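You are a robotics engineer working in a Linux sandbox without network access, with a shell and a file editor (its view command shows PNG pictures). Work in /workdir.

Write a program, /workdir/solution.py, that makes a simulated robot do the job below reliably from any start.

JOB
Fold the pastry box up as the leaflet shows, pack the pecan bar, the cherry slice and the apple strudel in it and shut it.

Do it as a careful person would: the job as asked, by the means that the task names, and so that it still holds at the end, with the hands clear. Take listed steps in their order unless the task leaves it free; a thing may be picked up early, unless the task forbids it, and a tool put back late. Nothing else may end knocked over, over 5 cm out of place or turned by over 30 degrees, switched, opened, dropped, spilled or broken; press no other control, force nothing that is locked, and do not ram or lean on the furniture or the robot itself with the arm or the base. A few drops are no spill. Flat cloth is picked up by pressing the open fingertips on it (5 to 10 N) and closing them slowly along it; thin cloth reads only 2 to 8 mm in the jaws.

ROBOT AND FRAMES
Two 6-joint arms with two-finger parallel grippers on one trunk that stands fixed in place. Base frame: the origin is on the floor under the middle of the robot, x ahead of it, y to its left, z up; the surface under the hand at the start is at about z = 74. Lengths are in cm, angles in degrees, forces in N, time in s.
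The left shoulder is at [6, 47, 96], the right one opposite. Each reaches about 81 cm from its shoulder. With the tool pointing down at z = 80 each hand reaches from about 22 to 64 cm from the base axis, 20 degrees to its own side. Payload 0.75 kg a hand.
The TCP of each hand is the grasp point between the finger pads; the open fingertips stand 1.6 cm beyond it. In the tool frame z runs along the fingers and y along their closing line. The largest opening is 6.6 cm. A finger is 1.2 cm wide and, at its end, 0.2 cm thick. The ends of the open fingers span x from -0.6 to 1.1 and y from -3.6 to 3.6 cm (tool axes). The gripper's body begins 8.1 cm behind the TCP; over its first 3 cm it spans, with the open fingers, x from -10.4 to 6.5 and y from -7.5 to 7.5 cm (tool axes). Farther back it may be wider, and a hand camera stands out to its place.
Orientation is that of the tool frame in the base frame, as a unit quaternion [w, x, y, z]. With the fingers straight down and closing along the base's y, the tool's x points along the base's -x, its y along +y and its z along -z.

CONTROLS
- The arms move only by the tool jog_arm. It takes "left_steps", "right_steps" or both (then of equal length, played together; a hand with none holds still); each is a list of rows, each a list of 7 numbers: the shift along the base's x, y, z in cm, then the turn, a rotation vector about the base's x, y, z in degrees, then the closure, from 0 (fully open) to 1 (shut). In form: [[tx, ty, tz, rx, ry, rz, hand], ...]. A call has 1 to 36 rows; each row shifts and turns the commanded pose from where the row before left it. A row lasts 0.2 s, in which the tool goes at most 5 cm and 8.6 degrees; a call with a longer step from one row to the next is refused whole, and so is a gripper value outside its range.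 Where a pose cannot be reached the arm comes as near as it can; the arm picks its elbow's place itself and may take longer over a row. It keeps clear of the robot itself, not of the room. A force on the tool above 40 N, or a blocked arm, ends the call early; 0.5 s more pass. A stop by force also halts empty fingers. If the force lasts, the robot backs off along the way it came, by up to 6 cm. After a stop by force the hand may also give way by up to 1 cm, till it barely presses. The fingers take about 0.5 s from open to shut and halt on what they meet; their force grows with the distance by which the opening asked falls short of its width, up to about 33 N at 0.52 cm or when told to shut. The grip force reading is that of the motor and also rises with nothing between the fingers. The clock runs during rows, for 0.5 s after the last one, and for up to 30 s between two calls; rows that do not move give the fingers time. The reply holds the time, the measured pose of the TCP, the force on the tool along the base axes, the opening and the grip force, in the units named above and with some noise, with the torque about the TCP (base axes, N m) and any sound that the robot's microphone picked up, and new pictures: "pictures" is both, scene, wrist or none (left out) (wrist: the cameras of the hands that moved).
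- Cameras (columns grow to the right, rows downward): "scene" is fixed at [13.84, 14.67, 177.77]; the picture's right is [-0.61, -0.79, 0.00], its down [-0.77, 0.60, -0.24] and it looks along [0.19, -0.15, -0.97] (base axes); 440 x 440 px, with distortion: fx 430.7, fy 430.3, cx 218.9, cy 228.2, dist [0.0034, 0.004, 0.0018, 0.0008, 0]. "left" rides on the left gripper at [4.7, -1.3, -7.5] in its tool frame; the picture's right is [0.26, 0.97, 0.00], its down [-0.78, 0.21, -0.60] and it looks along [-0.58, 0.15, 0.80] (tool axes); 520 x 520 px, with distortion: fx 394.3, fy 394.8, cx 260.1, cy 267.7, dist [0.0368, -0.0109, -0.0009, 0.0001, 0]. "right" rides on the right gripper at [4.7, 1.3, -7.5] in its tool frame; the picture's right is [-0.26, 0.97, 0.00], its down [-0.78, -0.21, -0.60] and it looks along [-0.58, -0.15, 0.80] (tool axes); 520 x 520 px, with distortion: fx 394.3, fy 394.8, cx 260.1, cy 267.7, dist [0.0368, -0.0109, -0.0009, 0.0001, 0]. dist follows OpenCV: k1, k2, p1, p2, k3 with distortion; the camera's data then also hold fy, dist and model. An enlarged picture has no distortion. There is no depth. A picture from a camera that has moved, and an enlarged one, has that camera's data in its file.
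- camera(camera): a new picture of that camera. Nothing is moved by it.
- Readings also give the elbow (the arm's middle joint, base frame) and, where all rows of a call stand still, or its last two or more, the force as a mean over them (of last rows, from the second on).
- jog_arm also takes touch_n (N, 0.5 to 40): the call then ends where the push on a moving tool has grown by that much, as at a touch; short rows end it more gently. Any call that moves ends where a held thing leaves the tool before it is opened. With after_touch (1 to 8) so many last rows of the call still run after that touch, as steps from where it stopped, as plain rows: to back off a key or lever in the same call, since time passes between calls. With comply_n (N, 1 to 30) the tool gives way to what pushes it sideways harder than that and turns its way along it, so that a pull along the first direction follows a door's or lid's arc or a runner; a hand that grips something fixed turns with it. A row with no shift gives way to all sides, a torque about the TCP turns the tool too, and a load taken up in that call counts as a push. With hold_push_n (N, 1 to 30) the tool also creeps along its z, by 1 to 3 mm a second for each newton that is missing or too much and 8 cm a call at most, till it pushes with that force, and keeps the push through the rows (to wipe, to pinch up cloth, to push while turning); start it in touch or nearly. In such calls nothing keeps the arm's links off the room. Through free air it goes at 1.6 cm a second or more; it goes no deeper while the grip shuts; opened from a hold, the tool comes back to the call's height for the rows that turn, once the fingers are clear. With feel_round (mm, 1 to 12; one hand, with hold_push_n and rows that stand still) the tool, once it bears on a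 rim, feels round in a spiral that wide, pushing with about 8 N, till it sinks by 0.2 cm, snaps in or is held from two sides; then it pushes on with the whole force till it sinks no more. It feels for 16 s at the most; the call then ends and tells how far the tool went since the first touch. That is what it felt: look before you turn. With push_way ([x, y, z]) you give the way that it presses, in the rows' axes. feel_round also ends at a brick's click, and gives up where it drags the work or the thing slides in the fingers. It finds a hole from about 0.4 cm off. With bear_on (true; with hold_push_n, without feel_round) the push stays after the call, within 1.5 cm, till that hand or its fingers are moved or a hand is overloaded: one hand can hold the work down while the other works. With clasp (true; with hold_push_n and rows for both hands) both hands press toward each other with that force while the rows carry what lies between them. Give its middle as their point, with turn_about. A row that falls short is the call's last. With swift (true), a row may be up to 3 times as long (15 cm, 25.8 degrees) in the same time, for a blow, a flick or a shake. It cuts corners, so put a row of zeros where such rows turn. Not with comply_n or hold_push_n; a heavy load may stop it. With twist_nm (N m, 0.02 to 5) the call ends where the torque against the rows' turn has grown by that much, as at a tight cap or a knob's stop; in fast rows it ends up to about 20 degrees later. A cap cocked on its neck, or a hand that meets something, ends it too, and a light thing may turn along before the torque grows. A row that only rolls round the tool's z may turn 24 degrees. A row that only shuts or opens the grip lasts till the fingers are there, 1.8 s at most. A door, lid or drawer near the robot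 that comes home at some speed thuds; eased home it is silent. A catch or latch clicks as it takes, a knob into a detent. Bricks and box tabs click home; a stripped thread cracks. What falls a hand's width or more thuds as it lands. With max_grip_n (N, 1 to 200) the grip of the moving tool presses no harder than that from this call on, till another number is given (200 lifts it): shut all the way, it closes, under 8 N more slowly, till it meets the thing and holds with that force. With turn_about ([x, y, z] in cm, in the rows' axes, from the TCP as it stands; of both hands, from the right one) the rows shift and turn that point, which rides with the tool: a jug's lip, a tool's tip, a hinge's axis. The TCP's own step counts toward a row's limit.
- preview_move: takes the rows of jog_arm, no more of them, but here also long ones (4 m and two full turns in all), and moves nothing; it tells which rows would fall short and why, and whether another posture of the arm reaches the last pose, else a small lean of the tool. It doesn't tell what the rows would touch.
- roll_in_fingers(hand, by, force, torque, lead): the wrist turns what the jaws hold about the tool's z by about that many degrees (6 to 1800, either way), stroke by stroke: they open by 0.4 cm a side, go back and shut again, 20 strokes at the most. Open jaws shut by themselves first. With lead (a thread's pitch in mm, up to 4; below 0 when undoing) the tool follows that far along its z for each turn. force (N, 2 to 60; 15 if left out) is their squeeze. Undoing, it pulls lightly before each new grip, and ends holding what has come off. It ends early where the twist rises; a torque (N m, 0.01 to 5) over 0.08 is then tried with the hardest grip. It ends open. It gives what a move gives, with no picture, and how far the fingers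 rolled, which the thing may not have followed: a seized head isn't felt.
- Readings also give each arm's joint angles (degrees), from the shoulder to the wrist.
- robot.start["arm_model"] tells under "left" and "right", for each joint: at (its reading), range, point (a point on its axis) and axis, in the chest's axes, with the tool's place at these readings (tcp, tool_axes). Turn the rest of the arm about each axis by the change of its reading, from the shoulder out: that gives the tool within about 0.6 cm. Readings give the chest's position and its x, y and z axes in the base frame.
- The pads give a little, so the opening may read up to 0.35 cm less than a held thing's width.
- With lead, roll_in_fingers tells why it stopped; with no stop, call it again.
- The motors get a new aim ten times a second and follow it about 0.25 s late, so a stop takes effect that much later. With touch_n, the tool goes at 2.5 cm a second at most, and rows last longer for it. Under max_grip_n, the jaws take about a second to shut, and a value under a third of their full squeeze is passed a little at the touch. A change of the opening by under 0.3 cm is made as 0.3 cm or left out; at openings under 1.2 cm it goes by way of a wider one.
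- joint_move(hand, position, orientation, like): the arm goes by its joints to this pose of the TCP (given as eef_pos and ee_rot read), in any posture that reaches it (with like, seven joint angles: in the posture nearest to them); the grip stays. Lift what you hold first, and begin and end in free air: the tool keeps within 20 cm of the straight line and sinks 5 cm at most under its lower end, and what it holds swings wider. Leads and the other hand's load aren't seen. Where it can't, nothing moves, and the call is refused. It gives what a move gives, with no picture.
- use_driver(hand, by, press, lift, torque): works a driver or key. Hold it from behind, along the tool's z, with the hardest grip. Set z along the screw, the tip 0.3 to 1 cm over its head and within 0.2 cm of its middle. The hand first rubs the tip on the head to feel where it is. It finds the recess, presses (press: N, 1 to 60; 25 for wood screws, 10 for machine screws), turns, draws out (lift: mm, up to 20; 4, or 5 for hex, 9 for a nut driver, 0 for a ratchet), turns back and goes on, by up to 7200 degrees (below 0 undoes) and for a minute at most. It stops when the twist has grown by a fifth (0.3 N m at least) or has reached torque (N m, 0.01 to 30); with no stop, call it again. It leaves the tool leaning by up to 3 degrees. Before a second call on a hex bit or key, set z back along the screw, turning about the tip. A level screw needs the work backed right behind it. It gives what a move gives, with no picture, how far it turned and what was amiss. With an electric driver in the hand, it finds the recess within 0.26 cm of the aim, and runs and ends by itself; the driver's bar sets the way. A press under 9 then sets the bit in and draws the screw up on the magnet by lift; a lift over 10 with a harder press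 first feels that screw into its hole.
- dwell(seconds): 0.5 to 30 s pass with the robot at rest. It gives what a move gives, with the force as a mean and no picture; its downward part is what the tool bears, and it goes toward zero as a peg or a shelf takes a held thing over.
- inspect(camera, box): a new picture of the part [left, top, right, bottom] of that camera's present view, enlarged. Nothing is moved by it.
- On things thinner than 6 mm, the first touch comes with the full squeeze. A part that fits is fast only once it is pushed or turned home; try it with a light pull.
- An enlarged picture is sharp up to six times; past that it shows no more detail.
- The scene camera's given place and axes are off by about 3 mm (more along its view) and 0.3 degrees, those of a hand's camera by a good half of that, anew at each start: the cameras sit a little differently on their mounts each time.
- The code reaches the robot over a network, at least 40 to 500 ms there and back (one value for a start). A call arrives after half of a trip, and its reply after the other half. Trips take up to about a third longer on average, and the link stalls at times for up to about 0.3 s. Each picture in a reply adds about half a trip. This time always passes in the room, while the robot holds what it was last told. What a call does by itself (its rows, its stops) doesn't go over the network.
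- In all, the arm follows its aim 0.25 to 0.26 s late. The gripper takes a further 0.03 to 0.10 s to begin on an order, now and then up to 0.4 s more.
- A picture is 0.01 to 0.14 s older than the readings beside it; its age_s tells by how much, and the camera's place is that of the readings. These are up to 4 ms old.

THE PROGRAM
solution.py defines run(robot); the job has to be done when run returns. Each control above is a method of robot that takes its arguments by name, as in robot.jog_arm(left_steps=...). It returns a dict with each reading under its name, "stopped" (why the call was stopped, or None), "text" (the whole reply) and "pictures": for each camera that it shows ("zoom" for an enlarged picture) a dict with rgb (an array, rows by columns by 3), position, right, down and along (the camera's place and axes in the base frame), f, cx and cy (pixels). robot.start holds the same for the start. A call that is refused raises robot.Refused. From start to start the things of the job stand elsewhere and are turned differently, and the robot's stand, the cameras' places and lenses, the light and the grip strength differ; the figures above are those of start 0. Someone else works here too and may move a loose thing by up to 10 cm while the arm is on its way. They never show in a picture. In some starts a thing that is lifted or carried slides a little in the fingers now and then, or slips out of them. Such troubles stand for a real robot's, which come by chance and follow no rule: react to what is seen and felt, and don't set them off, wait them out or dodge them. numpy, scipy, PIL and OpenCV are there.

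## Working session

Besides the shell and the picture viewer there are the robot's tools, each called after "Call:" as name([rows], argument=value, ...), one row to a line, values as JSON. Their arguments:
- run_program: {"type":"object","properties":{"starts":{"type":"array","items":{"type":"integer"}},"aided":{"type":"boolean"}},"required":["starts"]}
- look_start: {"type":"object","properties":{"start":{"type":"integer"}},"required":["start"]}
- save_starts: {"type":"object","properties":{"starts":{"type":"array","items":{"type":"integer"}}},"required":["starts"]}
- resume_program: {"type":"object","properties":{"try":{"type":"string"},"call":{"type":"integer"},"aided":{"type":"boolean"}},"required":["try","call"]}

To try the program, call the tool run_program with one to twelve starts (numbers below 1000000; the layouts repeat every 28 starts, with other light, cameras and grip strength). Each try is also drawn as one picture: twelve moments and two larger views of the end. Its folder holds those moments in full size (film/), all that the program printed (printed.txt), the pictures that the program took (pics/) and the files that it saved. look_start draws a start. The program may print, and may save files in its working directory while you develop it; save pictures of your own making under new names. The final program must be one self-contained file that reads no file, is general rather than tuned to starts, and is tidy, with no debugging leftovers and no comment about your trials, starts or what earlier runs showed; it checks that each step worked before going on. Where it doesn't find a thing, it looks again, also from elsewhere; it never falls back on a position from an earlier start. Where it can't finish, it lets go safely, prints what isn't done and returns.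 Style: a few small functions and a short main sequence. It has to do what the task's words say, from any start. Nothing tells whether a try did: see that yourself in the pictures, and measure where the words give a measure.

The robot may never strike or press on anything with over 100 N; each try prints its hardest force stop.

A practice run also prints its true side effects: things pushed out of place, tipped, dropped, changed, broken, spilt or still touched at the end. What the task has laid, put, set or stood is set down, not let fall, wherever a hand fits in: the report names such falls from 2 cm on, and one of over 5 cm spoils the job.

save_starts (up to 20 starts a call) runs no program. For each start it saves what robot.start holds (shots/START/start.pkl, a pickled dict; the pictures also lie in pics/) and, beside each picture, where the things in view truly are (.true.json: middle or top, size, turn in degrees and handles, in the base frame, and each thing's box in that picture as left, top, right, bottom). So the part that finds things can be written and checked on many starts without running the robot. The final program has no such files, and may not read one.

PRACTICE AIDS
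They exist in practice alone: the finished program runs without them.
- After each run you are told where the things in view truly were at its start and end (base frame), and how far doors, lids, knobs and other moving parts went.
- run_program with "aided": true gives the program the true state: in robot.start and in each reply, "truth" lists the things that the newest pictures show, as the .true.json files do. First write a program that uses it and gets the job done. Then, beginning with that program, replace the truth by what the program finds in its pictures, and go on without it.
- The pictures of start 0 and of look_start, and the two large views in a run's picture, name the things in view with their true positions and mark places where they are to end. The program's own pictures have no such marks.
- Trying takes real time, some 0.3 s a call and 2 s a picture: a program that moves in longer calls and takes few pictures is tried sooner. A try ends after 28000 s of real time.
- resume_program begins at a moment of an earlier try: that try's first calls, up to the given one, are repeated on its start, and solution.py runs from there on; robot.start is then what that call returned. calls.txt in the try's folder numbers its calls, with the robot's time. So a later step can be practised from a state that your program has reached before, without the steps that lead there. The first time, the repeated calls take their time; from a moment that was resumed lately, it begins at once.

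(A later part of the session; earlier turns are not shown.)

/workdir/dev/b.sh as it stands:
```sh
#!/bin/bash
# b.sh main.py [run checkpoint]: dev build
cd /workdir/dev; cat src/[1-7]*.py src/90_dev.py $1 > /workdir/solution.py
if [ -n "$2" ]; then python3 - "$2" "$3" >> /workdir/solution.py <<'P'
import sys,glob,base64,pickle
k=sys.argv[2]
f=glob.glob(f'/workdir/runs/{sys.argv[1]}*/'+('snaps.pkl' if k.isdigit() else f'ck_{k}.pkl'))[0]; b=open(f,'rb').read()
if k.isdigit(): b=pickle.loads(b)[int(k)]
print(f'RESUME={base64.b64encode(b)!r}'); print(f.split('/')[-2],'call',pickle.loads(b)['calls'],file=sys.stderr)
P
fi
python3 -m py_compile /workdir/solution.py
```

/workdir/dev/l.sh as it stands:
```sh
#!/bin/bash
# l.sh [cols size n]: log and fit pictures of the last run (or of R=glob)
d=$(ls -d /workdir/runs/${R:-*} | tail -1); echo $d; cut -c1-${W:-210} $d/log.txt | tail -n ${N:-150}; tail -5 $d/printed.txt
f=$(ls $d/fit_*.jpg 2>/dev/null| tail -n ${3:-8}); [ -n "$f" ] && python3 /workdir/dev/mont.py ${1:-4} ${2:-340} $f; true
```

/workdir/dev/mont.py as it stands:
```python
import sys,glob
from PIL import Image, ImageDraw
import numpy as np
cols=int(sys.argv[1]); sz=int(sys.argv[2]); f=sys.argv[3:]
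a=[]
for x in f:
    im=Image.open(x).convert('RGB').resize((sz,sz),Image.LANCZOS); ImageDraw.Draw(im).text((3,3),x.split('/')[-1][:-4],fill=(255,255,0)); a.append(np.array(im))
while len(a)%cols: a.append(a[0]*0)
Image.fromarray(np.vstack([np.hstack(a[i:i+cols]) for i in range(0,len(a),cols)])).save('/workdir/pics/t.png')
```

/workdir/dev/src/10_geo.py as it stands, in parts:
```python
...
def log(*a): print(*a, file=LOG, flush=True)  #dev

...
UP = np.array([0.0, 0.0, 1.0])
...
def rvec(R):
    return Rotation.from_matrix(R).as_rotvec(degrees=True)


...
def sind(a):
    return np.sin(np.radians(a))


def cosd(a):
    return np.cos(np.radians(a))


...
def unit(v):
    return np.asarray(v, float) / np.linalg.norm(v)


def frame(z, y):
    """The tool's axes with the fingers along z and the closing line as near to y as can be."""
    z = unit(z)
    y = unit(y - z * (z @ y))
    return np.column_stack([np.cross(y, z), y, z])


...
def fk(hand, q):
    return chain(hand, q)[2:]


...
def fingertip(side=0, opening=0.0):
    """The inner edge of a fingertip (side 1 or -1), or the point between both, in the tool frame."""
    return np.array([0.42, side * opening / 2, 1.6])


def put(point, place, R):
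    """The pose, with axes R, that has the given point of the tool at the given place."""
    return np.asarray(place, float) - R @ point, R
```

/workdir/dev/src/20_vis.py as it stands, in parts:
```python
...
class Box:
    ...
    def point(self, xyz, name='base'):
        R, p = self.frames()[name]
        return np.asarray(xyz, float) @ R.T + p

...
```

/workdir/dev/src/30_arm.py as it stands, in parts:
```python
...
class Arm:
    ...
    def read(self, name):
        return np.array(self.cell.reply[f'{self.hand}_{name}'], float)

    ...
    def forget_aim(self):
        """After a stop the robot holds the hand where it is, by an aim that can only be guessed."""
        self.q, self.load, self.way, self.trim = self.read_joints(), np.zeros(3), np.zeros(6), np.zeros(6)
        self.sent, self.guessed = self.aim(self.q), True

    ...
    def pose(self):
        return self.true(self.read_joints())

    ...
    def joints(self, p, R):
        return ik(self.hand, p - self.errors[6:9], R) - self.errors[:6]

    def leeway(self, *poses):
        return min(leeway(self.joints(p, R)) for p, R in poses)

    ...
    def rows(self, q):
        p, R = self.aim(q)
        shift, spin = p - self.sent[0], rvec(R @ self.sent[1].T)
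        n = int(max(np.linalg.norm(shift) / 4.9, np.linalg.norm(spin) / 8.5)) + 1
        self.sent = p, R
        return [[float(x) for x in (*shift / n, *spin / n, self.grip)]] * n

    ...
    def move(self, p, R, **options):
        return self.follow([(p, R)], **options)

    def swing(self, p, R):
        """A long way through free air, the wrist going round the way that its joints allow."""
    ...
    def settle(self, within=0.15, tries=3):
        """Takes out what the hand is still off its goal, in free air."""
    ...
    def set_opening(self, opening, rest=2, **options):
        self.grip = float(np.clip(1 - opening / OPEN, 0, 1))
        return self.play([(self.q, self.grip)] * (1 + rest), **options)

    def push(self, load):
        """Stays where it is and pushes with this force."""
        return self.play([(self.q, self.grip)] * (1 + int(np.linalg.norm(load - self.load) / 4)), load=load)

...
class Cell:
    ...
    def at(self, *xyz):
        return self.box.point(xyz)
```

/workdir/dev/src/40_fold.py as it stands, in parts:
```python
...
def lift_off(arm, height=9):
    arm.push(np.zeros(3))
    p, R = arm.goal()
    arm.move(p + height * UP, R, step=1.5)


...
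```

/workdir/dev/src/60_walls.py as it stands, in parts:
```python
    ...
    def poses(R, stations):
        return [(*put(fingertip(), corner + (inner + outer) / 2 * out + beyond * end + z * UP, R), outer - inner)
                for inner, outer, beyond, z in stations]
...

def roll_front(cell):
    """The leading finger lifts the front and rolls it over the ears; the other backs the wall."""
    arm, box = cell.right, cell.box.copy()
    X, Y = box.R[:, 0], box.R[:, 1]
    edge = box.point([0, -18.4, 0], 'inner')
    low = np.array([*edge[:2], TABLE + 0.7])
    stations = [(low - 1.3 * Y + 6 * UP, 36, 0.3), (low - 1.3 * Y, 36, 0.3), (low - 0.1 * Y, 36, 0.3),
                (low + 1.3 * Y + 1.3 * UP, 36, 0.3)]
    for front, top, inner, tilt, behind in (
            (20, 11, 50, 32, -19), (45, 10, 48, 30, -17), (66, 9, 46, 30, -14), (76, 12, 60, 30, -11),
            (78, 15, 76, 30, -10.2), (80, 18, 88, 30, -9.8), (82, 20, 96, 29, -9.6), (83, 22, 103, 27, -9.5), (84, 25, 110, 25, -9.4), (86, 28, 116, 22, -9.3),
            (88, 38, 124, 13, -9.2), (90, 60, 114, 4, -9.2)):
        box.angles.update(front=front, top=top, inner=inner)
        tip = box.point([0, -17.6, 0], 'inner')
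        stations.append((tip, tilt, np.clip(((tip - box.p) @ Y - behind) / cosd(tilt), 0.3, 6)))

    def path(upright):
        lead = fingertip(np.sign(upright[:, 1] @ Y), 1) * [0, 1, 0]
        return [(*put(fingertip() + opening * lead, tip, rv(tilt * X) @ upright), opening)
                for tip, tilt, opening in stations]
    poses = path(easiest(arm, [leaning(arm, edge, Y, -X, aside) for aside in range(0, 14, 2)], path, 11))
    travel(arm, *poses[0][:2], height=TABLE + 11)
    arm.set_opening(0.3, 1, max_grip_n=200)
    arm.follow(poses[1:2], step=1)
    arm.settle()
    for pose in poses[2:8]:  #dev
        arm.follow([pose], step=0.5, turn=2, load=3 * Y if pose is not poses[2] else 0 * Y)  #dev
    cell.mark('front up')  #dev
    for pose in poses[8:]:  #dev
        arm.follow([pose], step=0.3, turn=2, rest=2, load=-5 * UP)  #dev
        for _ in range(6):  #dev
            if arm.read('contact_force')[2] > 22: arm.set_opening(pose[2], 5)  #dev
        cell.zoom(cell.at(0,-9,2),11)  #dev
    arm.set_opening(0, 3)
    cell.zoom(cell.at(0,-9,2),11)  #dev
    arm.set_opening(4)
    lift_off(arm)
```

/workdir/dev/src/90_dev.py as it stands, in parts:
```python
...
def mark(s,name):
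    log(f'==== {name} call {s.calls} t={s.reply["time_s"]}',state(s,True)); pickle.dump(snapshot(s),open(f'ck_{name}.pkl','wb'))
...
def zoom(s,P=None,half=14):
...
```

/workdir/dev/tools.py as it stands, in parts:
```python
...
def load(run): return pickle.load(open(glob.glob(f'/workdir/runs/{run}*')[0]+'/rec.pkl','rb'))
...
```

Call:
resume_program(try="055_start15", call=359, aided=true)

```text
start 15: the program ran to its end; ended at 709 s after 22 calls; force stops 1, the hardest at 52 N; side effects: bake box is still touched; bake box front is still touched; bake box inner is still touched; picture: runs/056_start15/film.png
truly, at the start (base frame, cm): pastry box middle [40.1, 19.1, 74.1], turned 15.0 degrees; pecan bar middle [47.5, -34.0, 75.6], turned 115.0 degrees; pastry box inside top [40.1, 19.3, 74.3], turned 15.0 degrees; cherry slice middle [44.4, -27.3, 75.5], turned 115.0 degrees; apple strudel middle [41.2, -20.6, 75.8], turned 113.0 degrees; pastry box front wall middle [42.9, 8.3, 74.1], turned to -0.0 degrees (shut 90.0, open 0.0); pastry box left side middle [29.8, 16.4, 74.1], turned to 0.0 degrees (shut 90.0, open 0.0); pastry box wall top middle [43.6, 5.8, 74.1], turned to -0.0 degrees (shut 90.0, open 0.0); pastry box left front ear middle [32.7, 5.4, 74.1], turned to -0.0 degrees (shut 90.0, open 0.0); pastry box inner wall middle [44.2, 3.3, 74.1], turned to -0.0 degrees (shut 90.0, open 0.0); pastry box right side middle [50.4, 21.8, 74.1], turned to 0.0 degrees (shut 90.0, open 0.0); pastry box back wall middle [37.3, 29.9, 74.1], turned to -0.0 degrees (shut 90.0, open 0.0); pastry box right front ear middle [53.3, 10.7, 74.1], turned to -0.0 degrees (shut 90.0, open 0.0); pastry box left back ear middle [27.0, 27.2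, 74.1], turned to 0.0 degrees (shut 90.0, open 0.0); pastry box right back ear middle [47.6, 32.5, 74.1], turned to 0.0 degrees (shut 90.0, open 0.0); pastry box lid middle [34.6, 40.2, 74.1], turned to 0.0 degrees (shut 90.0, open 0.0)
truly, at the end (base frame, cm): pastry box middle [37.0, 8.7, 77.3], turned -1.0 degrees; pecan bar middle [47.5, -34.0, 75.6], turned 115.0 degrees; pastry box inside top [37.0, 8.9, 77.4], turned -1.0 degrees; cherry slice middle [44.4, -27.3, 75.5], turned 115.0 degrees; apple strudel middle [41.2, -20.6, 75.8], turned 113.0 degrees; pastry box inner wall middle [36.9, 2.7, 84.4], turned to 86.7 degrees (shut 90.0, open 0.0); pastry box front wall middle [36.9, 0.4, 82.6], turned to 71.7 degrees (shut 90.0, open 0.0); pastry box wall top middle [36.9, 0.6, 85.1], turned to 29.3 degrees (shut 90.0, open 0.0); pastry box back wall middle [37.3, 19.4, 74.3], turned to 16.5 degrees (shut 90.0, open 0.0); pastry box left back ear middle [31.2, 17.6, 76.8], turned to 93.5 degrees (shut 90.0, open 0.0); pastry box right front ear middle [42.6, 1.2, 82.5], turned to 87.1 degrees (shut 90.0, open 0.0); pastry box right back ear middle [43.3, 17.3, 76.8], turned to 93.3 degrees (shut 90.0, open 0.0); pastry box left side middle [28.5, 9.6, 79.5], turned to 85.7 degrees (shut 90.0, open 0.0); pastry box right side middle [45.6, 9.3, 79.5], turned to 85.7 degrees (shut 90.0, open 0.0); pastry box lid middle [37.5, 30.0, 74.1], turned to 2.9 degrees (shut 90.0, open 0.0); pastry box left lid wing middle [27.8, 30.5, 74.2], turned to 0.0 degrees (shut 90.0, open 0.0)
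truly, parts that move: pastry box front wall turns from 90 (shut) to 0 (open) degrees: -0 at the start, -0 to 92.6 on the way, 71.7 at the end; pastry box left side turns from 90 (shut) to 0 (open) degrees: 0 at the start, 0 to 87.9 on the way, 85.7 at the end; pastry box wall top turns from 90 (shut) to 0 (open) degrees: -0 at the start, -0 to 60.2 on the way, 29.3 at the end; pastry box left front ear turns from 90 (shut) to 0 (open) degrees: -0 at the start, -0 to 105.3 on the way, 87.1 at the end; pastry box inner wall turns from 90 (shut) to 0 (open) degrees: -0 at the start, -0 to 125.1 on the way, 86.7 at the end; pastry box right side turns from 90 (shut) to 0 (open) degrees: 0 at the start, 0 to 87.9 on the way, 85.7 at the end; pastry box back wall turns from 90 (shut) to 0 (open) degrees: -0 at the start, -0 to 16.7 on the way, 16.5 at the end; pastry box right front ear turns from 90 (shut) to 0 (open) degrees: -0 at the start, -0 to 100.5 on the way, 87.1 at the end
```

```bash
cd /workdir/dev; ./l.sh 4 340 8; head -3 /workdir/runs/056*/calls.txt | cut -c1-200; tail -3 /workdir/runs/055*/calls.txt | cut -c1-100
```

```text
/workdir/runs/056_start15
360r 0.4,-8.4,2.4 e0.4,0.0,0.9 F0,-2,13 w0.86/33  front=90.6 top=57.1 inner=121.8 left=87.6 LFE=90.0 LBE=93.8 right=87.6 RFE=90.0 RBE=93.7 @37.5,11.5,0 
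361r 0.4,-8.5,2.4 e0.4,0.0,0.9 F0,-1,13 w0.83/32  top=58.2 inner=121.1 
down
362r 0.5,-8.5,2.4 e0.4,0.0,0.9 F-5,-11,22 w0.83/33  top=58.7 inner=120.6 
363r 0.5,-8.5,2.4 e0.4,0.0,0.9 F-4,-10,23 w0.83/33  top=59.0 inner=120.3 
364r 0.5,-8.5,2.4 e0.4,0.0,0.9 F4,6,33 w0.86/33  top=59.3 
365r 0.5,-8.5,2.4 e0.5,0.0,0.9 F3,4,31 w0.86/33  top=59.7 inner=119.7 
366r 0.5,-8.5,2.4 e0.5,0.0,0.9 F-1,-3,29 w0.86/33  top=60.0 inner=119.4 
367r 0.5,-8.5,2.4 e0.5,0.0,0.9 F-6,-13,32 w0.86/33   
loosen and sink
368r -0.3,-8.7,0.4 e-0.3,-0.2,-1.1 F5,10,-1 w1.86/1  top=56.9 inner=118.7 stopped in row 1 (right hand): the force on the tool passed its limit at 52 N (the reading stopped in row 1 (right hand): the force on t
369r -0.3,-8.8,0.4 e-0.0,-0.1,-0.0 F-2,-1,3 w1.41/4  top=52.0 inner=120.1 left=87.5 right=87.5 @37.5,10.9,0 
370r -0.3,-8.9,0.4 e0.0,-0.2,-0.0 F6,9,4 w1.09/32  top=55.9 inner=120.6 
371r -0.2,-9.0,0.4 e0.1,-0.2,-0.0 F-4,-7,15 w1.06/31  top=56.7 inner=120.3 
372r -0.2,-9.0,0.4 e0.1,-0.2,-0.0 F-4,-7,14 w1.02/31   
373r -0.2,-9.0,0.4 e0.1,-0.3,-0.0 F-4,-9,22 w0.99/29  top=57.5 
374r -0.2,-9.0,0.4 e0.1,-0.3,-0.0 F-4,-9,23 w0.99/29  top=57.8 
375r -0.2,-9.0,0.4 e0.1,-0.3,-0.0 F-4,-9,30 w0.99/29   
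376r -0.2,-9.0,0.4 e0.1,-0.3,-0.0 F-4,-7,30 w0.99/29   
378r -0.2,-9.0,0.4 e0.1,-0.3,0.0 F-1,-3,-1 w0.86/25  top=59.0 inner=120.3 
379r -0.3,-8.9,0.4 e0.0,-0.2,0.1 F1,1,0 w4.00/1  front=88.5 top=47.4 inner=106.8 left=87.1 LFE=89.4 right=87.1 RFE=89.4 
380r -0.3,-8.9,0.4 e0.0,-0.1,0.0 F-0,1,-1 w4.00/0   
381r -0.9,-8.9,8.0 e-0.6,-0.1,-1.4 F4,8,-10 w4.29/14  front=71.8 top=29.3 inner=86.7 back=16.7 lid=2.6 left=85.7 LFE=87.1 right=85.7 RFE=87.1 @37.0,8.7,-1 z77.3 tilt19 
==== end call 381 t 709.3 front=71.8 top=29.3 inner=86.7 back=16.7 lid=2.6 left=85.7 LFE=87.1 LBE=93.5 right=85.7 RFE=87.1 RBE=93.3 @37.0,8.7,-1 z77.3 tilt19
1 0.9 s joint_move
2 3.2 s jog_arm
3 3.5 s camera
361 674.1 s jog_arm
362 675.3 s jog_arm
363 677.5 s jog_arm
```

```bash
cd /workdir/dev; cat > m1.py <<'P'
def main(cell):
    L,Rr=cell.left,cell.right
    cell.verbose=1
    X,Y=cell.box.R[:,0],cell.box.R[:,1]
    Rr.set_opening(0,3); Rr.push(-8*UP)
    lift_off(L,7)
    toward=unit(-0.75*X+0.66*Y)
    wall=(Rr.pose()[0]+Rr.pose()[1]@fingertip()-cell.box.p)@Y
    log('wall',wall)
    tip=cell.at(-6,wall,4.9)-1.2*toward
    Rs=[frame(-UP*cosd(46)-toward*sind(46),s*toward) for s in (1,-1)]
    log([L.leeway(put(fingertip(),tip,R)) for R in Rs],[R[:,0] for R in Rs])
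    R=max(Rs,key=lambda R:L.leeway(put(fingertip(),tip,R)))
    L.swing(*put(fingertip(),tip+2*UP-8*R[:,2],R))
    L.set_opening(0.2)
    L.move(*put(fingertip(),tip+1.5*UP,R),step=1); L.settle()
    L.move(*put(fingertip(),tip,R),step=0.3)
    cell.zoom(cell.at(0,-9,2),14)
    Rr.set_opening(0,3,max_grip_n=8)
    cell.mark('press')
    for f in (8,14,20,25,30,34):
        L.push(-f*UP); L.set_opening(0.2,2)
    cell.zoom(cell.at(0,-9,2),14)
    Rr.push(0*UP); Rr.set_opening(3)
    L.push(0*UP)
    L.move(*put(fingertip(),tip+2*UP-8*R[:,2],R))
    cell.zoom(cell.at(0,-9,2),14)
P
./b.sh m1.py 055 359
```

```text
055_start15 call 359
```

Call:
resume_program(try="055_start15", call=359, aided=true)

```text
start 15: the program ran to its end; ended at 720 s after 29 calls; force stops 0; side effects: bake box inner is still touched; picture: runs/057_start15/film.png
truly, at the start (base frame, cm): pastry box middle [40.1, 19.1, 74.1], turned 15.0 degrees; pecan bar middle [47.5, -34.0, 75.6], turned 115.0 degrees; pastry box inside top [40.1, 19.3, 74.3], turned 15.0 degrees; cherry slice middle [44.4, -27.3, 75.5], turned 115.0 degrees; apple strudel middle [41.2, -20.6, 75.8], turned 113.0 degrees; pastry box front wall middle [42.9, 8.3, 74.1], turned to -0.0 degrees (shut 90.0, open 0.0); pastry box left side middle [29.8, 16.4, 74.1], turned to 0.0 degrees (shut 90.0, open 0.0); pastry box wall top middle [43.6, 5.8, 74.1], turned to -0.0 degrees (shut 90.0, open 0.0); pastry box left front ear middle [32.7, 5.4, 74.1], turned to -0.0 degrees (shut 90.0, open 0.0); pastry box inner wall middle [44.2, 3.3, 74.1], turned to -0.0 degrees (shut 90.0, open 0.0); pastry box right side middle [50.4, 21.8, 74.1], turned to 0.0 degrees (shut 90.0, open 0.0); pastry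 box back wall middle [37.3, 29.9, 74.1], turned to -0.0 degrees (shut 90.0, open 0.0); pastry box right front ear middle [53.3, 10.7, 74.1], turned to -0.0 degrees (shut 90.0, open 0.0); pastry box left back ear middle [27.0, 27.2, 74.1], turned to 0.0 degrees (shut 90.0, open 0.0); pastry box right back ear middle [47.6, 32.5, 74.1], turned to 0.0 degrees (shut 90.0, open 0.0); pastry box lid middle [34.6, 40.2, 74.1], turned to 0.0 degrees (shut 90.0, open 0.0)
truly, at the end (base frame, cm): pastry box middle [37.5, 11.1, 74.2], turned 0.0 degrees; pecan bar middle [47.5, -34.0, 75.6], turned 115.0 degrees; cherry slice middle [44.4, -27.3, 75.5], turned 115.0 degrees; apple strudel middle [41.2, -20.6, 75.8], turned 113.0 degrees; pastry box inner wall middle [37.5, 3.7, 77.3], turned to 102.8 degrees (shut 90.0, open 0.0); pastry box front wall middle [37.5, 2.1, 76.4], turned to 88.0 degrees (shut 90.0, open 0.0); pastry box wall top middle [37.5, 2.3, 78.9], turned to 46.5 degrees (shut 90.0, open 0.0); pastry box right side middle [46.0, 11.1, 76.4], turned to 86.8 degrees (shut 90.0, open 0.0); pastry box left side middle [29.0, 11.1, 76.4], turned to 86.8 degrees (shut 90.0, open 0.0); pastry box right back ear middle [43.5, 19.5, 76.5], turned to 93.6 degrees (shut 90.0, open 0.0); pastry box left back ear middle [31.5, 19.5, 76.5], turned to 93.8 degrees (shut 90.0, open 0.0); pastry box back wall middle [37.5, 22.3, 74.1], turned to -0.0 degrees (shut 90.0, open 0.0); pastry box lid middle [37.5, 33.0, 74.1], turned to 0.0 degrees (shut 90.0, open 0.0); pastry box left lid wing middle [27.8, 33.3, 74.2], turned to 0.0 degrees (shut 90.0, open 0.0); baking tray middle [44.4, -27.3, 74.5], turned 115.0 degrees; pastry box right lid wing middle [47.2, 33.3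, 74.2], turned to 0.2 degrees (shut 90.0, open 0.0)
truly, parts that move: pastry box front wall turns from 90 (shut) to 0 (open) degrees: -0 at the start, -0 to 90.6 on the way, 88 at the end; pastry box left side turns from 90 (shut) to 0 (open) degrees: 0 at the start, 0 to 87.9 on the way, 86.8 at the end; pastry box wall top turns from 90 (shut) to 0 (open) degrees: -0 at the start, -0 to 60.9 on the way, 46.5 at the end; pastry box left front ear turns from 90 (shut) to 0 (open) degrees: -0 at the start, -0 to -0 on the way, -0 at the end; pastry box inner wall turns from 90 (shut) to 0 (open) degrees: -0 at the start, -0 to 123.5 on the way, 102.8 at the end; pastry box right side turns from 90 (shut) to 0 (open) degrees: 0 at the start, 0 to 87.9 on the way, 86.8 at the end; pastry box back wall turns from 90 (shut) to 0 (open) degrees: -0 at the start, -1.4 to -0 on the way, -0 at the end; pastry box right front ear turns from 90 (shut) to 0 (open) degrees: -0 at the start, -0 to -0 on the way, -0 at the end
```

```bash
cd /workdir/dev; ./l.sh 3 420 3
```

```text
/workdir/runs/057_start15
360r 0.4,-8.4,2.4 e0.4,0.0,0.9 F0,-2,13 w0.86/33  front=90.6 top=56.7 inner=122.1 left=87.5 LFE=89.9 LBE=93.8 right=87.5 RFE=89.9 RBE=93.7 @37.5,11.5,0 
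361r 0.4,-8.4,2.4 e0.4,0.0,0.9 F-5,-9,16 w0.83/33  top=58.0 inner=121.2 
362l 0.5,6.1,0.7 e0.6,-0.2,0.4 F-1,3,8 w0.22/0  top=58.7 inner=120.6 
363l -0.2,6.2,7.1 e0.0,-0.0,-0.2 F3,-0,-6 w0.19/0  top=59.9 inner=119.5 z74.3 tilt1 
wall -8.464116944679963
[np.float64(17.93148712009646), np.float64(18.32132885456394)] [array([-0.66, -0.75, -0.  ]), array([0.66, 0.75, 0.  ])]
364l -7.4,-2.2,10.8 e2.2,2.9,-1.4 F4,-8,-4 w0.19/0  top=60.8 inner=118.7 z74.4 tilt2 
365l -9.5,-5.3,12.3 e-0.0,0.1,-0.1 F3,-8,-5 w0.19/0   z74.4 tilt2 
366l -9.5,-5.3,12.3 e-0.0,0.1,-0.1 F3,-8,-5 w0.19/0   z74.5 tilt2 
367l -6.9,-7.7,8.6 e-1.8,1.5,2.2 F-3,5,3 w0.19/0   z74.5 tilt2  left hand out of reach, approached as far as the arm can: row 6 (row 6: the arm would meet the other arm; short by 0.5 cm and 0.0 degrees)
368l -6.9,-7.8,8.6 e-1.8,1.5,3.7 F-3,5,4 w0.19/0   z74.5 tilt2  left hand out of reach, approached as far as the arm can: row 1 (row 1: the arm would meet the other arm; short by 0.6 cm and 0.0 degrees)
370r 0.5,-8.3,2.3 e0.5,0.1,0.8 F3,4,13 w0.90/10   z74.3 tilt1 
==== press call 370 t=696.6 front=90.5 top=60.9 inner=118.6 left=87.9 LFE=89.9 LBE=93.8 right=87.9 RFE=89.9 RBE=93.7 @37.6,11.6,0 z74.3 tilt1
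371l -6.9,-7.6,7.9 e-0.0,0.1,-0.7 F0,0,2 w0.19/0   z74.3 tilt1 
372l -6.9,-7.6,7.9 e-0.0,0.2,-0.7 F1,1,2 w0.19/0   z74.3 tilt1 
373l -7.0,-7.3,7.3 e-0.1,0.5,-1.3 F-1,0,2 w0.19/0   z74.3 tilt1 
374l -7.0,-7.3,7.3 e-0.1,0.5,-1.3 F0,1,2 w0.19/0   z74.3 tilt1 
375l -7.2,-7.0,6.5 e-0.3,0.8,-2.0 F1,0,2 w0.19/0   z74.3 tilt1 
376l -7.2,-6.9,6.5 e-0.3,0.8,-2.1 F0,-1,3 w0.19/0   z74.3 tilt1 
377l -7.3,-6.5,5.8 e-0.4,1.2,-2.7 F-1,2,2 w0.19/0   z74.3 tilt1 
378l -7.4,-6.5,5.8 e-0.5,1.2,-2.8 F1,1,0 w0.19/0   z74.3 tilt1 
379l -7.4,-6.3,5.4 e-0.5,1.3,-3.1 F1,-1,2 w0.19/0   z74.3 tilt1 
380l -7.5,-6.3,5.4 e-0.6,1.4,-3.2 F-1,-2,2 w0.19/0   z74.3 tilt1 
381l -7.5,-6.1,5.0 e-0.6,1.6,-3.5 F1,-0,2 w0.19/0   z74.3 tilt1 
382l -7.5,-6.0,5.0 e-0.6,1.6,-3.6 F0,0,2 w0.19/0   z74.3 tilt1 
384r 0.5,-8.3,2.2 e0.5,0.2,0.7 F1,1,7 w0.90/10   z74.2 tilt1 
385r 0.2,-8.1,2.1 e0.2,0.4,0.6 F2,4,4 w3.01/0  front=87.8 top=46.3 inner=101.9 left=86.8 right=86.8 @37.5,11.1,0 
386l -7.1,-7.2,6.9 e-0.2,0.6,-1.7 F-0,-1,-6 w0.19/0  inner=102.6  left hand out of reach, approached as far as the arm can: row 9 (row 9: the arm would meet the other arm; short by 0.5 cm and 1.0 degrees)
387l -9.2,-5.8,13.2 e0.2,-0.4,0.7 F3,-7,-5 w0.19/0   
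==== end call 388 t 719.9 front=88.0 top=46.4 inner=102.8 left=86.8 LFE=89.9 LBE=93.8 right=86.8 RFE=89.9 RBE=93.6 @37.5,11.1,0
```

View /workdir/pics/t.png

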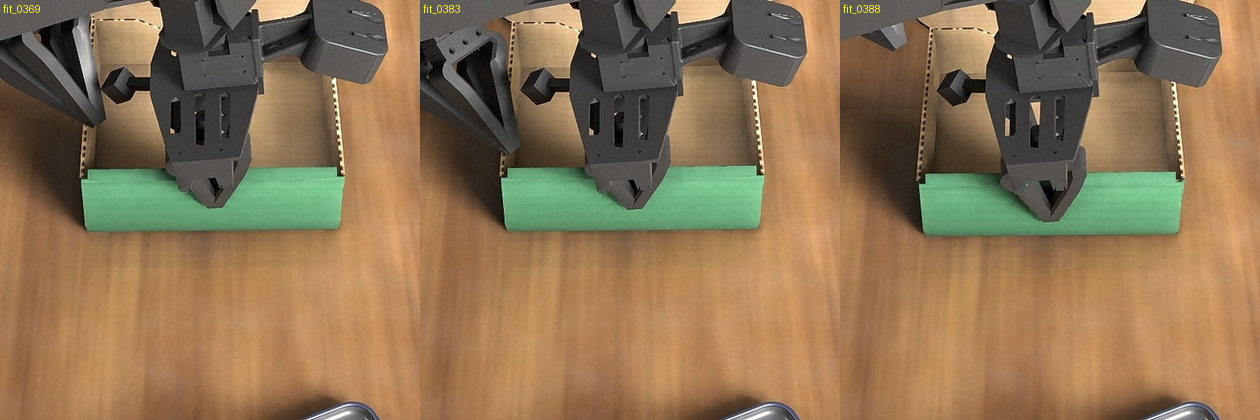

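```bash
cd /workdir/dev; python3 - <<'P'
s=open('src/60_walls.py').read()
s=s.replace("edge = box.point([0, -18.4, 0], 'inner')","edge = box.point([ROLL_AT, -18.4, 0], 'inner')")
s=s.replace("tip = box.point([0, -17.6, 0], 'inner')","tip = box.point([ROLL_AT, -17.6, 0], 'inner')")
s=s.replace("def roll_front(cell):","ROLL_AT = 3\n\n\ndef roll_front(cell):")
s=s.replace("for aside in range(0, 14, 2)], path, 11))","for aside in range(0, 18, 2)], path, 6))\n    log('aside', poses[-1][1][:, 2], [round(arm.leeway(p[:2])) for p in poses])  #dev")
s=s.replace("        cell.zoom(cell.at(0,-9,2),11)  #dev\n","")
s=s[:s.index("    cell.zoom(cell.at(0,-9,2),11)  #dev\n    arm.set_opening(4)")]
open('src/60_walls.py','w').write(s)
P
cat > m1.py <<'P'
def clear(arm,*poses):
    rows,(p,R)=[],arm.sent
    for q,S in poses:
        q,S=fk(arm.hand,arm.joints(q,S)); rows.append([*map(float,q-p),*map(float,rvec(S@R.T)),1.0]); p,R=q,S
    return arm.cell.robot.preview_move(**{arm.hand+'_steps':rows})['text']
def main(cell):
    L,Rr=cell.left,cell.right
    cell.verbose=1
    roll_front(cell)
    X,Y=cell.box.R[:,0],cell.box.R[:,1]
    Rr.set_opening(0,3); Rr.push(-8*UP)
    lift_off(L,7)
    cell.mark('squeezed')
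    wall=(Rr.pose()[0]+Rr.pose()[1]@fingertip()-cell.box.p)@Y
    for az in (20,35,50,65):
      toward=-sind(az)*X+cosd(az)*Y
      for s in (1,-1):
        R=frame(-UP*cosd(46)-toward*sind(46),s*toward)
        o=[]
        for x in (-4,-5,-6,-7,-8):
            tip=cell.at(x,wall,3.0)-1.0*toward
            t=clear(L,put(fingertip(),tip-9*R[:,2]-3*X,R),put(fingertip(),tip,R))
            o.append('X' if 'other arm' in t else 'r' if 'short' in t and 'by' in t else '.')
            if az==50 and s==1 and x in(-4,-8): log(t[:300])
        log(az,s,R[:,0].round(1),''.join(o))
P
./b.sh m1.py 050 'front ears'
```

```text
050_start15 call 323
```

Call:
resume_program(try="050_start15", call=323, aided=true)

```text
start 15: the program ran to its end; ended at 682 s after 71 calls; force stops 0; side effects: bake box front is still touched; bake box inner is still touched; picture: runs/058_start15/film.png
truly, at the start (base frame, cm): pastry box middle [40.1, 19.1, 74.1], turned 15.0 degrees; pecan bar middle [47.5, -34.0, 75.6], turned 115.0 degrees; pastry box inside top [40.1, 19.3, 74.3], turned 15.0 degrees; cherry slice middle [44.4, -27.3, 75.5], turned 115.0 degrees; apple strudel middle [41.2, -20.6, 75.8], turned 113.0 degrees; pastry box front wall middle [42.9, 8.3, 74.1], turned to -0.0 degrees (shut 90.0, open 0.0); pastry box left side middle [29.8, 16.4, 74.1], turned to 0.0 degrees (shut 90.0, open 0.0); pastry box wall top middle [43.6, 5.8, 74.1], turned to -0.0 degrees (shut 90.0, open 0.0); pastry box left front ear middle [32.7, 5.4, 74.1], turned to -0.0 degrees (shut 90.0, open 0.0); pastry box inner wall middle [44.2, 3.3, 74.1], turned to -0.0 degrees (shut 90.0, open 0.0); pastry box right side middle [50.4, 21.8, 74.1], turned to 0.0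 degrees (shut 90.0, open 0.0); pastry box back wall middle [37.3, 29.9, 74.1], turned to -0.0 degrees (shut 90.0, open 0.0); pastry box right front ear middle [53.3, 10.7, 74.1], turned to -0.0 degrees (shut 90.0, open 0.0); pastry box left back ear middle [27.0, 27.2, 74.1], turned to 0.0 degrees (shut 90.0, open 0.0); pastry box right back ear middle [47.6, 32.5, 74.1], turned to 0.0 degrees (shut 90.0, open 0.0); pastry box lid middle [34.6, 40.2, 74.1], turned to 0.0 degrees (shut 90.0, open 0.0)
truly, at the end (base frame, cm): pastry box middle [37.7, 11.6, 74.4], turned 1.0 degrees; pecan bar middle [47.5, -34.0, 75.6], turned 115.0 degrees; cherry slice middle [44.4, -27.3, 75.5], turned 115.0 degrees; apple strudel middle [41.2, -20.6, 75.8], turned 113.0 degrees; pastry box inner wall middle [37.8, 3.2, 76.8], turned to 118.6 degrees (shut 90.0, open 0.0); pastry box front wall middle [37.8, 2.6, 76.4], turned to 90.5 degrees (shut 90.0, open 0.0); pastry box wall top middle [37.8, 2.9, 78.8], turned to 60.8 degrees (shut 90.0, open 0.0); pastry box right front ear middle [43.4, 3.0, 76.5], turned to 90.0 degrees (shut 90.0, open 0.0); pastry box right back ear middle [43.5, 20.0, 77.0], turned to 93.6 degrees (shut 90.0, open 0.0); pastry box right side middle [46.2, 11.6, 76.7], turned to 87.9 degrees (shut 90.0, open 0.0); pastry box left back ear middle [31.6, 19.8, 77.0], turned to 93.8 degrees (shut 90.0, open 0.0); pastry box back wall middle [37.5, 22.8, 74.7], turned to -1.4 degrees (shut 90.0, open 0.0); pastry box left side middle [29.2, 11.4, 76.7], turned to 87.9 degrees (shut 90.0, open 0.0); pastry box lid middle [37.4, 33.4, 74.6], turned to -0.5 degrees (shut 90.0, open 0.0); pastry box right lid wing middle [47.1, 33.8, 74.6], turned to 0.2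 degrees (shut 90.0, open 0.0); pastry box lid flap middle [37.3, 43.6, 74.6], turned to 0.0 degrees (shut 90.0, open 0.0)
truly, parts that move: pastry box front wall turns from 90 (shut) to 0 (open) degrees: -0 at the start, -0 to 92.4 on the way, 90.5 at the end; pastry box left side turns from 90 (shut) to 0 (open) degrees: 0 at the start, 0 to 87.9 on the way, 87.9 at the end; pastry box wall top turns from 90 (shut) to 0 (open) degrees: -0 at the start, -0.2 to 60.8 on the way, 60.8 at the end; pastry box left front ear turns from 90 (shut) to 0 (open) degrees: -0 at the start, -0 to 103.5 on the way, 90 at the end; pastry box inner wall turns from 90 (shut) to 0 (open) degrees: -0 at the start, -0 to 123.4 on the way, 118.6 at the end; pastry box right side turns from 90 (shut) to 0 (open) degrees: 0 at the start, 0 to 87.9 on the way, 87.9 at the end; pastry box back wall turns from 90 (shut) to 0 (open) degrees: -0 at the start, -1.4 to -0 on the way, -1.4 at the end; pastry box right front ear turns from 90 (shut) to 0 (open) degrees: -0 at the start, -0 to 99.6 on the way, 90 at the end
```

```bash
cd /workdir/dev; W=300 ./l.sh 3 420 3
```

```text
/workdir/runs/058_start15
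aside [ 0.1   0.07 -0.99] [23, 19, 19, 20, 22, 26, 28, 27, 24, 23, 22, 21, 20, 18, 14, 6]
324r 3.1,-19.3,9.5 e0.1,-0.0,-0.2 F8,6,-4 w6.59/0  inner=25.8 left=73.3 LFE=93.9 LBE=93.9 right=75.5 RFE=94.0 RBE=93.7 @37.3,11.3,0 
325r 3.2,-19.5,6.5 e0.2,-0.2,-0.1 F0,1,3 w6.59/0   
326r 3.2,-19.5,6.4 e0.1,-0.2,-0.2 F2,0,3 w0.35/0   
327r 3.3,-19.4,0.6 e0.3,-0.1,0.0 F-4,-3,4 w0.35/0   
328r 3.1,-19.4,0.5 e0.1,-0.1,-0.1 F1,0,3 w0.35/0   
329r 2.9,-19.3,0.5 e-0.1,0.0,-0.1 F-0,-1,-6 w0.35/0   
330r 2.9,-19.3,0.5 e-0.0,0.0,-0.1 F1,-1,-6 w0.35/0   
331r 3.1,-18.7,0.5 e0.1,-0.6,-0.1 F-8,-13,8 w0.29/0  inner=21.8 
332r 3.8,-17.2,2.3 e0.7,-0.5,0.4 F0,-5,-2 w0.32/0  top=5.3 inner=45.4 
333r 3.3,-17.0,3.9 e0.3,-0.3,-0.2 F1,-2,-6 w5.41/0  front=20.1 top=10.3 inner=48.9 
334r 3.2,-14.5,6.0 e0.2,-0.1,0.1 F-5,-7,0 w5.95/0  front=48.2 top=9.1 inner=45.4 
335r 3.0,-11.5,7.0 e-0.0,0.1,0.3 F-6,-9,2 w5.63/0  front=69.5 top=7.9 inner=42.6 
336r 3.0,-8.8,6.7 e-0.0,0.3,0.6 F-5,-9,4 w4.45/0  front=85.6 top=8.2 inner=44.1 
==== front up call 336 t=638.1 front=85.6 top=8.2 inner=44.1 left=73.3 LFE=93.9 LBE=93.8 right=75.5 RFE=93.9 RBE=93.7 @37.6,11.4,1
337r 2.9,-7.9,5.5 e-0.1,0.4,0.5 F-4,-7,7 w4.51/1  front=86.8 top=12.4 inner=62.9 LFE=94.9 
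338r 2.9,-7.2,5.0 e-0.1,0.7,1.0 F-2,-3,10 w4.32/4  front=91.4 top=11.7 inner=67.7 left=75.1 LFE=101.8 right=76.2 RFE=98.2 
339r 2.9,-7.1,4.8 e-0.1,0.7,1.4 F-6,-8,15 w4.16/5  front=92.4 top=9.8 inner=73.6 left=76.3 LFE=103.5 right=76.9 RFE=99.6 
340r 2.9,-7.1,4.5 e-0.1,0.7,1.6 F-8,-10,18 w4.06/9  top=8.2 inner=80.6 left=77.8 right=77.8 RFE=99.3 
341r 3.0,-7.1,4.5 e-0.0,0.7,2.0 F-11,-15,22 w3.90/17  top=6.1 inner=86.1 left=78.7 LFE=102.9 right=78.5 RFE=98.8 
342r 3.0,-7.1,4.4 e-0.0,0.7,2.2 F-11,-17,23 w3.65/27  front=91.7 top=2.6 inner=93.4 left=79.9 LFE=101.9 right=79.4 RFE=97.8 
343r 3.0,-7.2,4.3 e-0.0,0.7,2.2 F-11,-15,24 w3.46/15  top=3.0 inner=95.8 left=81.0 LFE=101.6 right=80.2 RFE=97.4 
344r 3.0,-7.3,4.3 e0.0,0.6,2.2 F-10,-14,23 w3.36/12  top=3.7 inner=96.7 left=81.6 right=80.6 
345r 3.0,-7.3,4.2 e0.0,0.6,2.1 F-8,-13,23 w3.33/11  inner=98.6 left=82.2 LFE=100.9 right=81.0 RFE=96.6 
346r 3.1,-7.4,4.2 e0.1,0.5,2.0 F-9,-16,23 w3.14/14  inner=101.5 left=83.0 LFE=100.2 right=81.6 RFE=95.8 
347r 3.0,-7.6,3.0 e0.0,0.4,0.8 F5,7,3 w2.91/3  front=90.6 top=12.4 inner=118.1 left=84.1 LFE=90.7 right=84.0 RFE=90.6 stopped in row 6 (right hand): the held thing left the tool; the commanded pose is now the stopped in row 6 (right hand): the held thing left the tool; the commanded pose is now the 
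348r 3.0,-7.8,2.7 e0.0,0.4,1.0 F-6,-9,14 w2.21/16  front=89.7 top=25.4 inner=120.4 left=85.5 LFE=89.6 right=85.4 RFE=89.6 
349r 3.0,-8.1,2.4 e0.0,0.4,0.9 F2,4,14 w1.54/8  front=90.5 top=39.8 inner=123.4 left=86.9 LFE=89.9 right=86.9 RFE=89.9 
350r 3.1,-8.4,2.1 e0.1,0.1,0.6 F3,6,15 w0.90/28  top=55.1 inner=122.8 left=87.4 right=87.4 
351r 3.1,-8.4,2.0 e0.1,0.1,0.6 F3,5,13 w0.86/27  top=58.4 inner=120.9 
352r 3.1,-8.4,2.0 e0.1,0.1,0.6 F-5,-8,16 w0.86/27  top=58.8 inner=120.5 
353l 1.1,5.6,1.5 e1.3,-0.6,1.2 F1,0,-6 w0.19/0  top=59.9 inner=119.5 z74.2 tilt1 
354l 1.5,5.3,9.6 e1.6,-0.9,2.3 F0,-2,-5 w0.19/0  top=60.4 inner=119.0 z74.3 tilt1 
==== squeezed call 354 t=671.5 front=90.5 top=60.4 inner=119.0 left=87.8 LFE=90.0 LBE=93.8 right=87.8 RFE=90.0 RBE=93.7 @37.6,11.5,1 z74.3 tilt1
20 1 [-0.9 -0.3  0. ] XXXXX
20 -1 [0.9 0.3 0. ] rrrrr
35 1 [-0.8 -0.6  0. ] rrrrr
35 -1 [ 0.8  0.6 -0. ] rrrrr
left hand would fall short: row 1, 2 (row 1: joint 4 at its end (1 is at the shoulder); short by 6.9 cm and 65.0 degrees; no clear posture reaches the last pose from here; it does with the tool turned by [-16.0, -25.0, -1.0] degrees about the base axes)
left hand would fall short: row 1, 2 (row 1: joint 4 at its end (1 is at the shoulder); short by 9.2 cm and 72.0 degrees; another posture of the arm reaches the last pose)
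50 1 [-0.6 -0.8 -0. ] rrrrr
50 -1 [0.6 0.8 0. ] XXX..
65 1 [-0.4 -0.9  0. ] rrrrr
65 -1 [ 0.4  0.9 -0. ] rrrrr
==== end call 354 t 671.5 front=90.5 top=60.4 inner=119.0 left=87.8 LFE=90.0 LBE=93.8 right=87.8 RFE=90.0 RBE=93.7 @37.6,11.5,1 z74.3 tilt1
```

```bash
cd /workdir/dev; cat > m1.py <<'P'
def main(cell):
    L,Rr=cell.left,cell.right
    cell.verbose=1
    X,Y=cell.box.R[:,0],cell.box.R[:,1]
    L.forget_aim()
    toward=-sind(55)*X+cosd(55)*Y
    wall=(Rr.pose()[0]+Rr.pose()[1]@fingertip()-cell.box.p)@Y
    tip=cell.at(-6.8,wall,4.9)-1.2*toward
    R=frame(-UP*cosd(46)-toward*sind(46),-toward)
    L.swing(*put(fingertip(),tip+2*UP-9*R[:,2],R))
    L.set_opening(0.2)
    L.move(*put(fingertip(),tip+1.5*UP,R),step=1); L.settle()
    L.move(*put(fingertip(),tip,R),step=0.3)
    cell.zoom(cell.at(0,-9,2),14)
    Rr.set_opening(0,3,max_grip_n=8)
    cell.mark('press')
    for f in (8,14,20,25,30,34):
        L.push(-f*UP); L.set_opening(0.2,2)
    cell.zoom(cell.at(0,-9,2),14)
    Rr.push(0*UP); Rr.set_opening(3)
    L.push(0*UP)
    L.move(*put(fingertip(),tip+2*UP-8*R[:,2],R))
    cell.zoom(cell.at(0,-9,2),14)
P
./b.sh m1.py 058 squeezed; python3 -c "
import pickle;r=pickle.load(open('/workdir/runs/058_start15/replies.pkl','rb'));print(r[347]['stopped'])"; grep -c . /workdir/runs/058*/calls.txt; grep -n preview /workdir/runs/058*/calls.txt | head -2
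```

```text
stopped in row 6 (right hand): the held thing left the tool; the commanded pose is now the measured one
394
355:355 671.7 s preview_move
356:356 672.0 s preview_move058_start15 call 354
```

Call:
resume_program(try="058_start15", call=354, aided=true)

```text
start 15: the program ran to its end; ended at 716 s after 27 calls; force stops 0; side effects: bake box inner is still touched; picture: runs/059_start15/film.png
truly, at the start (base frame, cm): pastry box middle [40.1, 19.1, 74.1], turned 15.0 degrees; pecan bar middle [47.5, -34.0, 75.6], turned 115.0 degrees; pastry box inside top [40.1, 19.3, 74.3], turned 15.0 degrees; cherry slice middle [44.4, -27.3, 75.5], turned 115.0 degrees; apple strudel middle [41.2, -20.6, 75.8], turned 113.0 degrees; pastry box front wall middle [42.9, 8.3, 74.1], turned to -0.0 degrees (shut 90.0, open 0.0); pastry box left side middle [29.8, 16.4, 74.1], turned to 0.0 degrees (shut 90.0, open 0.0); pastry box wall top middle [43.6, 5.8, 74.1], turned to -0.0 degrees (shut 90.0, open 0.0); pastry box left front ear middle [32.7, 5.4, 74.1], turned to -0.0 degrees (shut 90.0, open 0.0); pastry box inner wall middle [44.2, 3.3, 74.1], turned to -0.0 degrees (shut 90.0, open 0.0); pastry box right side middle [50.4, 21.8, 74.1], turned to 0.0 degrees (shut 90.0, open 0.0); pastry box back wall middle [37.3, 29.9, 74.1], turned to -0.0 degrees (shut 90.0, open 0.0); pastry box right front ear middle [53.3, 10.7, 74.1], turned to -0.0 degrees (shut 90.0, open 0.0); pastry box left back ear middle [27.0, 27.2, 74.1], turned to 0.0 degrees (shut 90.0, open 0.0); pastry box right back ear middle [47.6, 32.5, 74.1], turned to 0.0 degrees (shut 90.0, open 0.0); pastry box lid middle [34.6, 40.2, 74.1], turned to 0.0 degrees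 (shut 90.0, open 0.0)
truly, at the end (base frame, cm): pastry box middle [37.9, 11.1, 74.2], turned -2.0 degrees; pecan bar middle [47.5, -34.0, 75.6], turned 115.0 degrees; cherry slice middle [44.4, -27.3, 75.5], turned 115.0 degrees; apple strudel middle [41.2, -20.6, 75.8], turned 113.0 degrees; pastry box inner wall middle [37.7, 3.6, 77.1], turned to 101.6 degrees (shut 90.0, open 0.0); pastry box front wall middle [37.6, 2.1, 76.4], turned to 88.4 degrees (shut 90.0, open 0.0); pastry box right front ear middle [43.3, 2.3, 76.6], turned to 89.4 degrees (shut 90.0, open 0.0); pastry box wall top middle [37.6, 2.3, 78.9], turned to 52.1 degrees (shut 90.0, open 0.0); pastry box right side middle [46.4, 10.8, 76.4], turned to 86.7 degrees (shut 90.0, open 0.0); pastry box left side middle [29.4, 11.3, 76.4], turned to 86.7 degrees (shut 90.0, open 0.0); pastry box right back ear middle [44.1, 19.3, 76.5], turned to 93.6 degrees (shut 90.0, open 0.0); pastry box left back ear middle [32.1, 19.6, 76.5], turned to 93.7 degrees (shut 90.0, open 0.0); pastry box back wall middle [38.2, 22.2, 74.2], turned to -0.0 degrees (shut 90.0, open 0.0); pastry box lid middle [38.5, 32.9, 74.1], turned to 0.0 degrees (shut 90.0, open 0.0); baking tray middle [44.4, -27.3, 74.5], turned 115.0 degrees; pastry box right lid wing middle [48.2, 32.9, 74.2], turned to 0.2 degrees (shut 90.0, open 0.0)
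truly, parts that move: pastry box front wall turns from 90 (shut) to 0 (open) degrees: -0 at the start, -0 to 92.4 on the way, 88.4 at the end; pastry box left side turns from 90 (shut) to 0 (open) degrees: 0 at the start, 0 to 88.1 on the way, 86.7 at the end; pastry box wall top turns from 90 (shut) to 0 (open) degrees: -0 at the start, -0.2 to 64.5 on the way, 52.1 at the end; pastry box left front ear turns from 90 (shut) to 0 (open) degrees: -0 at the start, -0 to 103.5 on the way, 89.4 at the end; pastry box inner wall turns from 90 (shut) to 0 (open) degrees: -0 at the start, -0 to 123.4 on the way, 101.6 at the end; pastry box right side turns from 90 (shut) to 0 (open) degrees: 0 at the start, 0 to 88.1 on the way, 86.7 at the end; pastry box back wall turns from 90 (shut) to 0 (open) degrees: -0 at the start, -1.4 to -0 on the way, -0 at the end; pastry box right front ear turns from 90 (shut) to 0 (open) degrees: -0 at the start, -0 to 99.6 on the way, 89.4 at the end
```

```bash
cd /workdir/dev; W=300 ./l.sh 3 420 3
```

```text
/workdir/runs/059_start15
356l -8.3,-2.5,12.3 e3.1,2.5,-0.6 F4,-8,-3 w0.19/0  front=90.5 top=60.8 inner=118.6 left=87.9 LFE=90.0 LBE=93.8 right=87.9 RFE=90.0 RBE=93.7 @37.7,11.6,1 z74.4 tilt2 
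357l -11.1,-5.4,13.3 e0.0,-0.1,0.1 F2,-7,-3 w0.19/0   z74.4 tilt2 
358l -11.1,-5.4,13.3 e0.0,-0.1,0.1 F1,-7,-4 w0.19/0   z74.4 tilt2 
359l -5.8,-9.1,6.6 e-0.0,-0.1,0.2 F-3,6,4 w0.19/0   z74.4 tilt2 
360l -5.8,-9.2,6.5 e0.0,-0.1,0.0 F-1,5,3 w0.19/0   z74.4 tilt2 
361l -5.8,-9.2,5.1 e0.0,-0.2,0.2 F-2,4,5 w0.19/0   z74.4 tilt2 
363r 3.2,-8.2,1.9 e0.1,0.2,0.5 F-2,-5,14 w0.90/9   
==== press call 363 t=692.5 front=90.5 top=60.9 inner=118.6 left=87.9 LFE=90.0 LBE=93.8 right=87.9 RFE=90.0 RBE=93.6 @37.7,11.6,1
364l -5.8,-9.3,4.8 e0.1,-0.2,-0.1 F1,2,8 w0.10/0   
365l -5.7,-9.3,4.8 e0.1,-0.2,-0.1 F1,2,7 w0.10/0   
366l -5.7,-9.3,4.8 e0.1,-0.2,-0.1 F0,-3,12 w0.06/0  top=62.2 inner=117.4 
367l -5.7,-9.3,4.8 e0.1,-0.2,-0.1 F1,-3,11 w0.06/0  top=63.7 inner=115.9 
368l -5.8,-9.2,4.7 e0.0,-0.2,-0.2 F0,1,16 w0.00/0  top=64.2 inner=115.5 
369l -5.8,-9.3,4.8 e0.0,-0.2,-0.2 F-0,0,16 w0.00/0   
370l -5.8,-9.2,4.7 e-0.0,-0.2,-0.2 F1,-1,21 w0.00/0  top=64.5 inner=115.2 
371l -5.8,-9.2,4.7 e-0.0,-0.2,-0.2 F0,1,22 w0.00/0   
372l -5.8,-9.2,4.7 e0.0,-0.2,-0.2 F1,-1,26 w0.00/0   
373l -5.8,-9.2,4.7 e-0.0,-0.2,-0.2 F1,-1,26 w0.00/0   
374l -5.8,-9.2,4.7 e0.0,-0.2,-0.2 F0,-4,28 w0.00/0   
375l -5.8,-9.2,4.7 e0.0,-0.1,-0.2 F2,-2,28 w0.00/0   
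377r 3.2,-8.2,1.8 e0.1,0.3,0.4 F7,12,7 w0.93/10   
378r 3.0,-8.3,1.5 e0.0,0.1,-0.0 F-4,-8,2 w3.04/1  top=64.2 inner=100.3 
379l -5.8,-9.5,4.9 e-0.0,-0.4,-0.1 F-1,-4,1 w0.16/0  front=89.0 top=62.3 inner=101.7 left=87.5 LFE=89.5 right=87.5 RFE=89.5 
380l -10.5,-5.8,12.4 e0.1,0.0,-0.0 F2,-7,-4 w0.19/0  front=88.4 top=52.1 left=86.7 right=86.7 @37.9,11.1,-2 
==== end call 381 t 715.8 front=88.4 top=52.1 inner=101.6 left=86.7 LFE=89.4 LBE=93.7 right=86.7 RFE=89.4 RBE=93.6 @37.9,11.1,-2
```

View /workdir/pics/t.png

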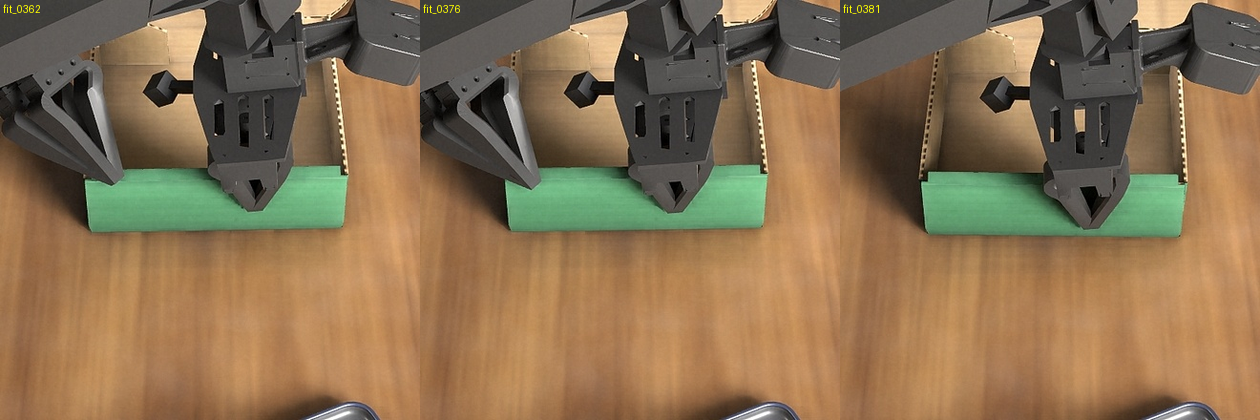

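```bash
cd /workdir/dev; python3 - <<'P'
s=open('m1.py').read()
s=s.replace("tip=cell.at(-6.8,wall,4.9)-1.2*toward","tip=cell.at(-6.2,wall+0.1,5.2)").replace("sind(55)*X+cosd(55)","sind(62)*X+cosd(62)")
s=s.replace("    cell.zoom(cell.at(0,-9,2),14)\n    Rr.set_opening(0,3,max","    Rr.set_opening(0,3,max")
open('m1.py','w').write(s)
P
./b.sh m1.py 058 squeezed
```

```text
058_start15 call 354
```

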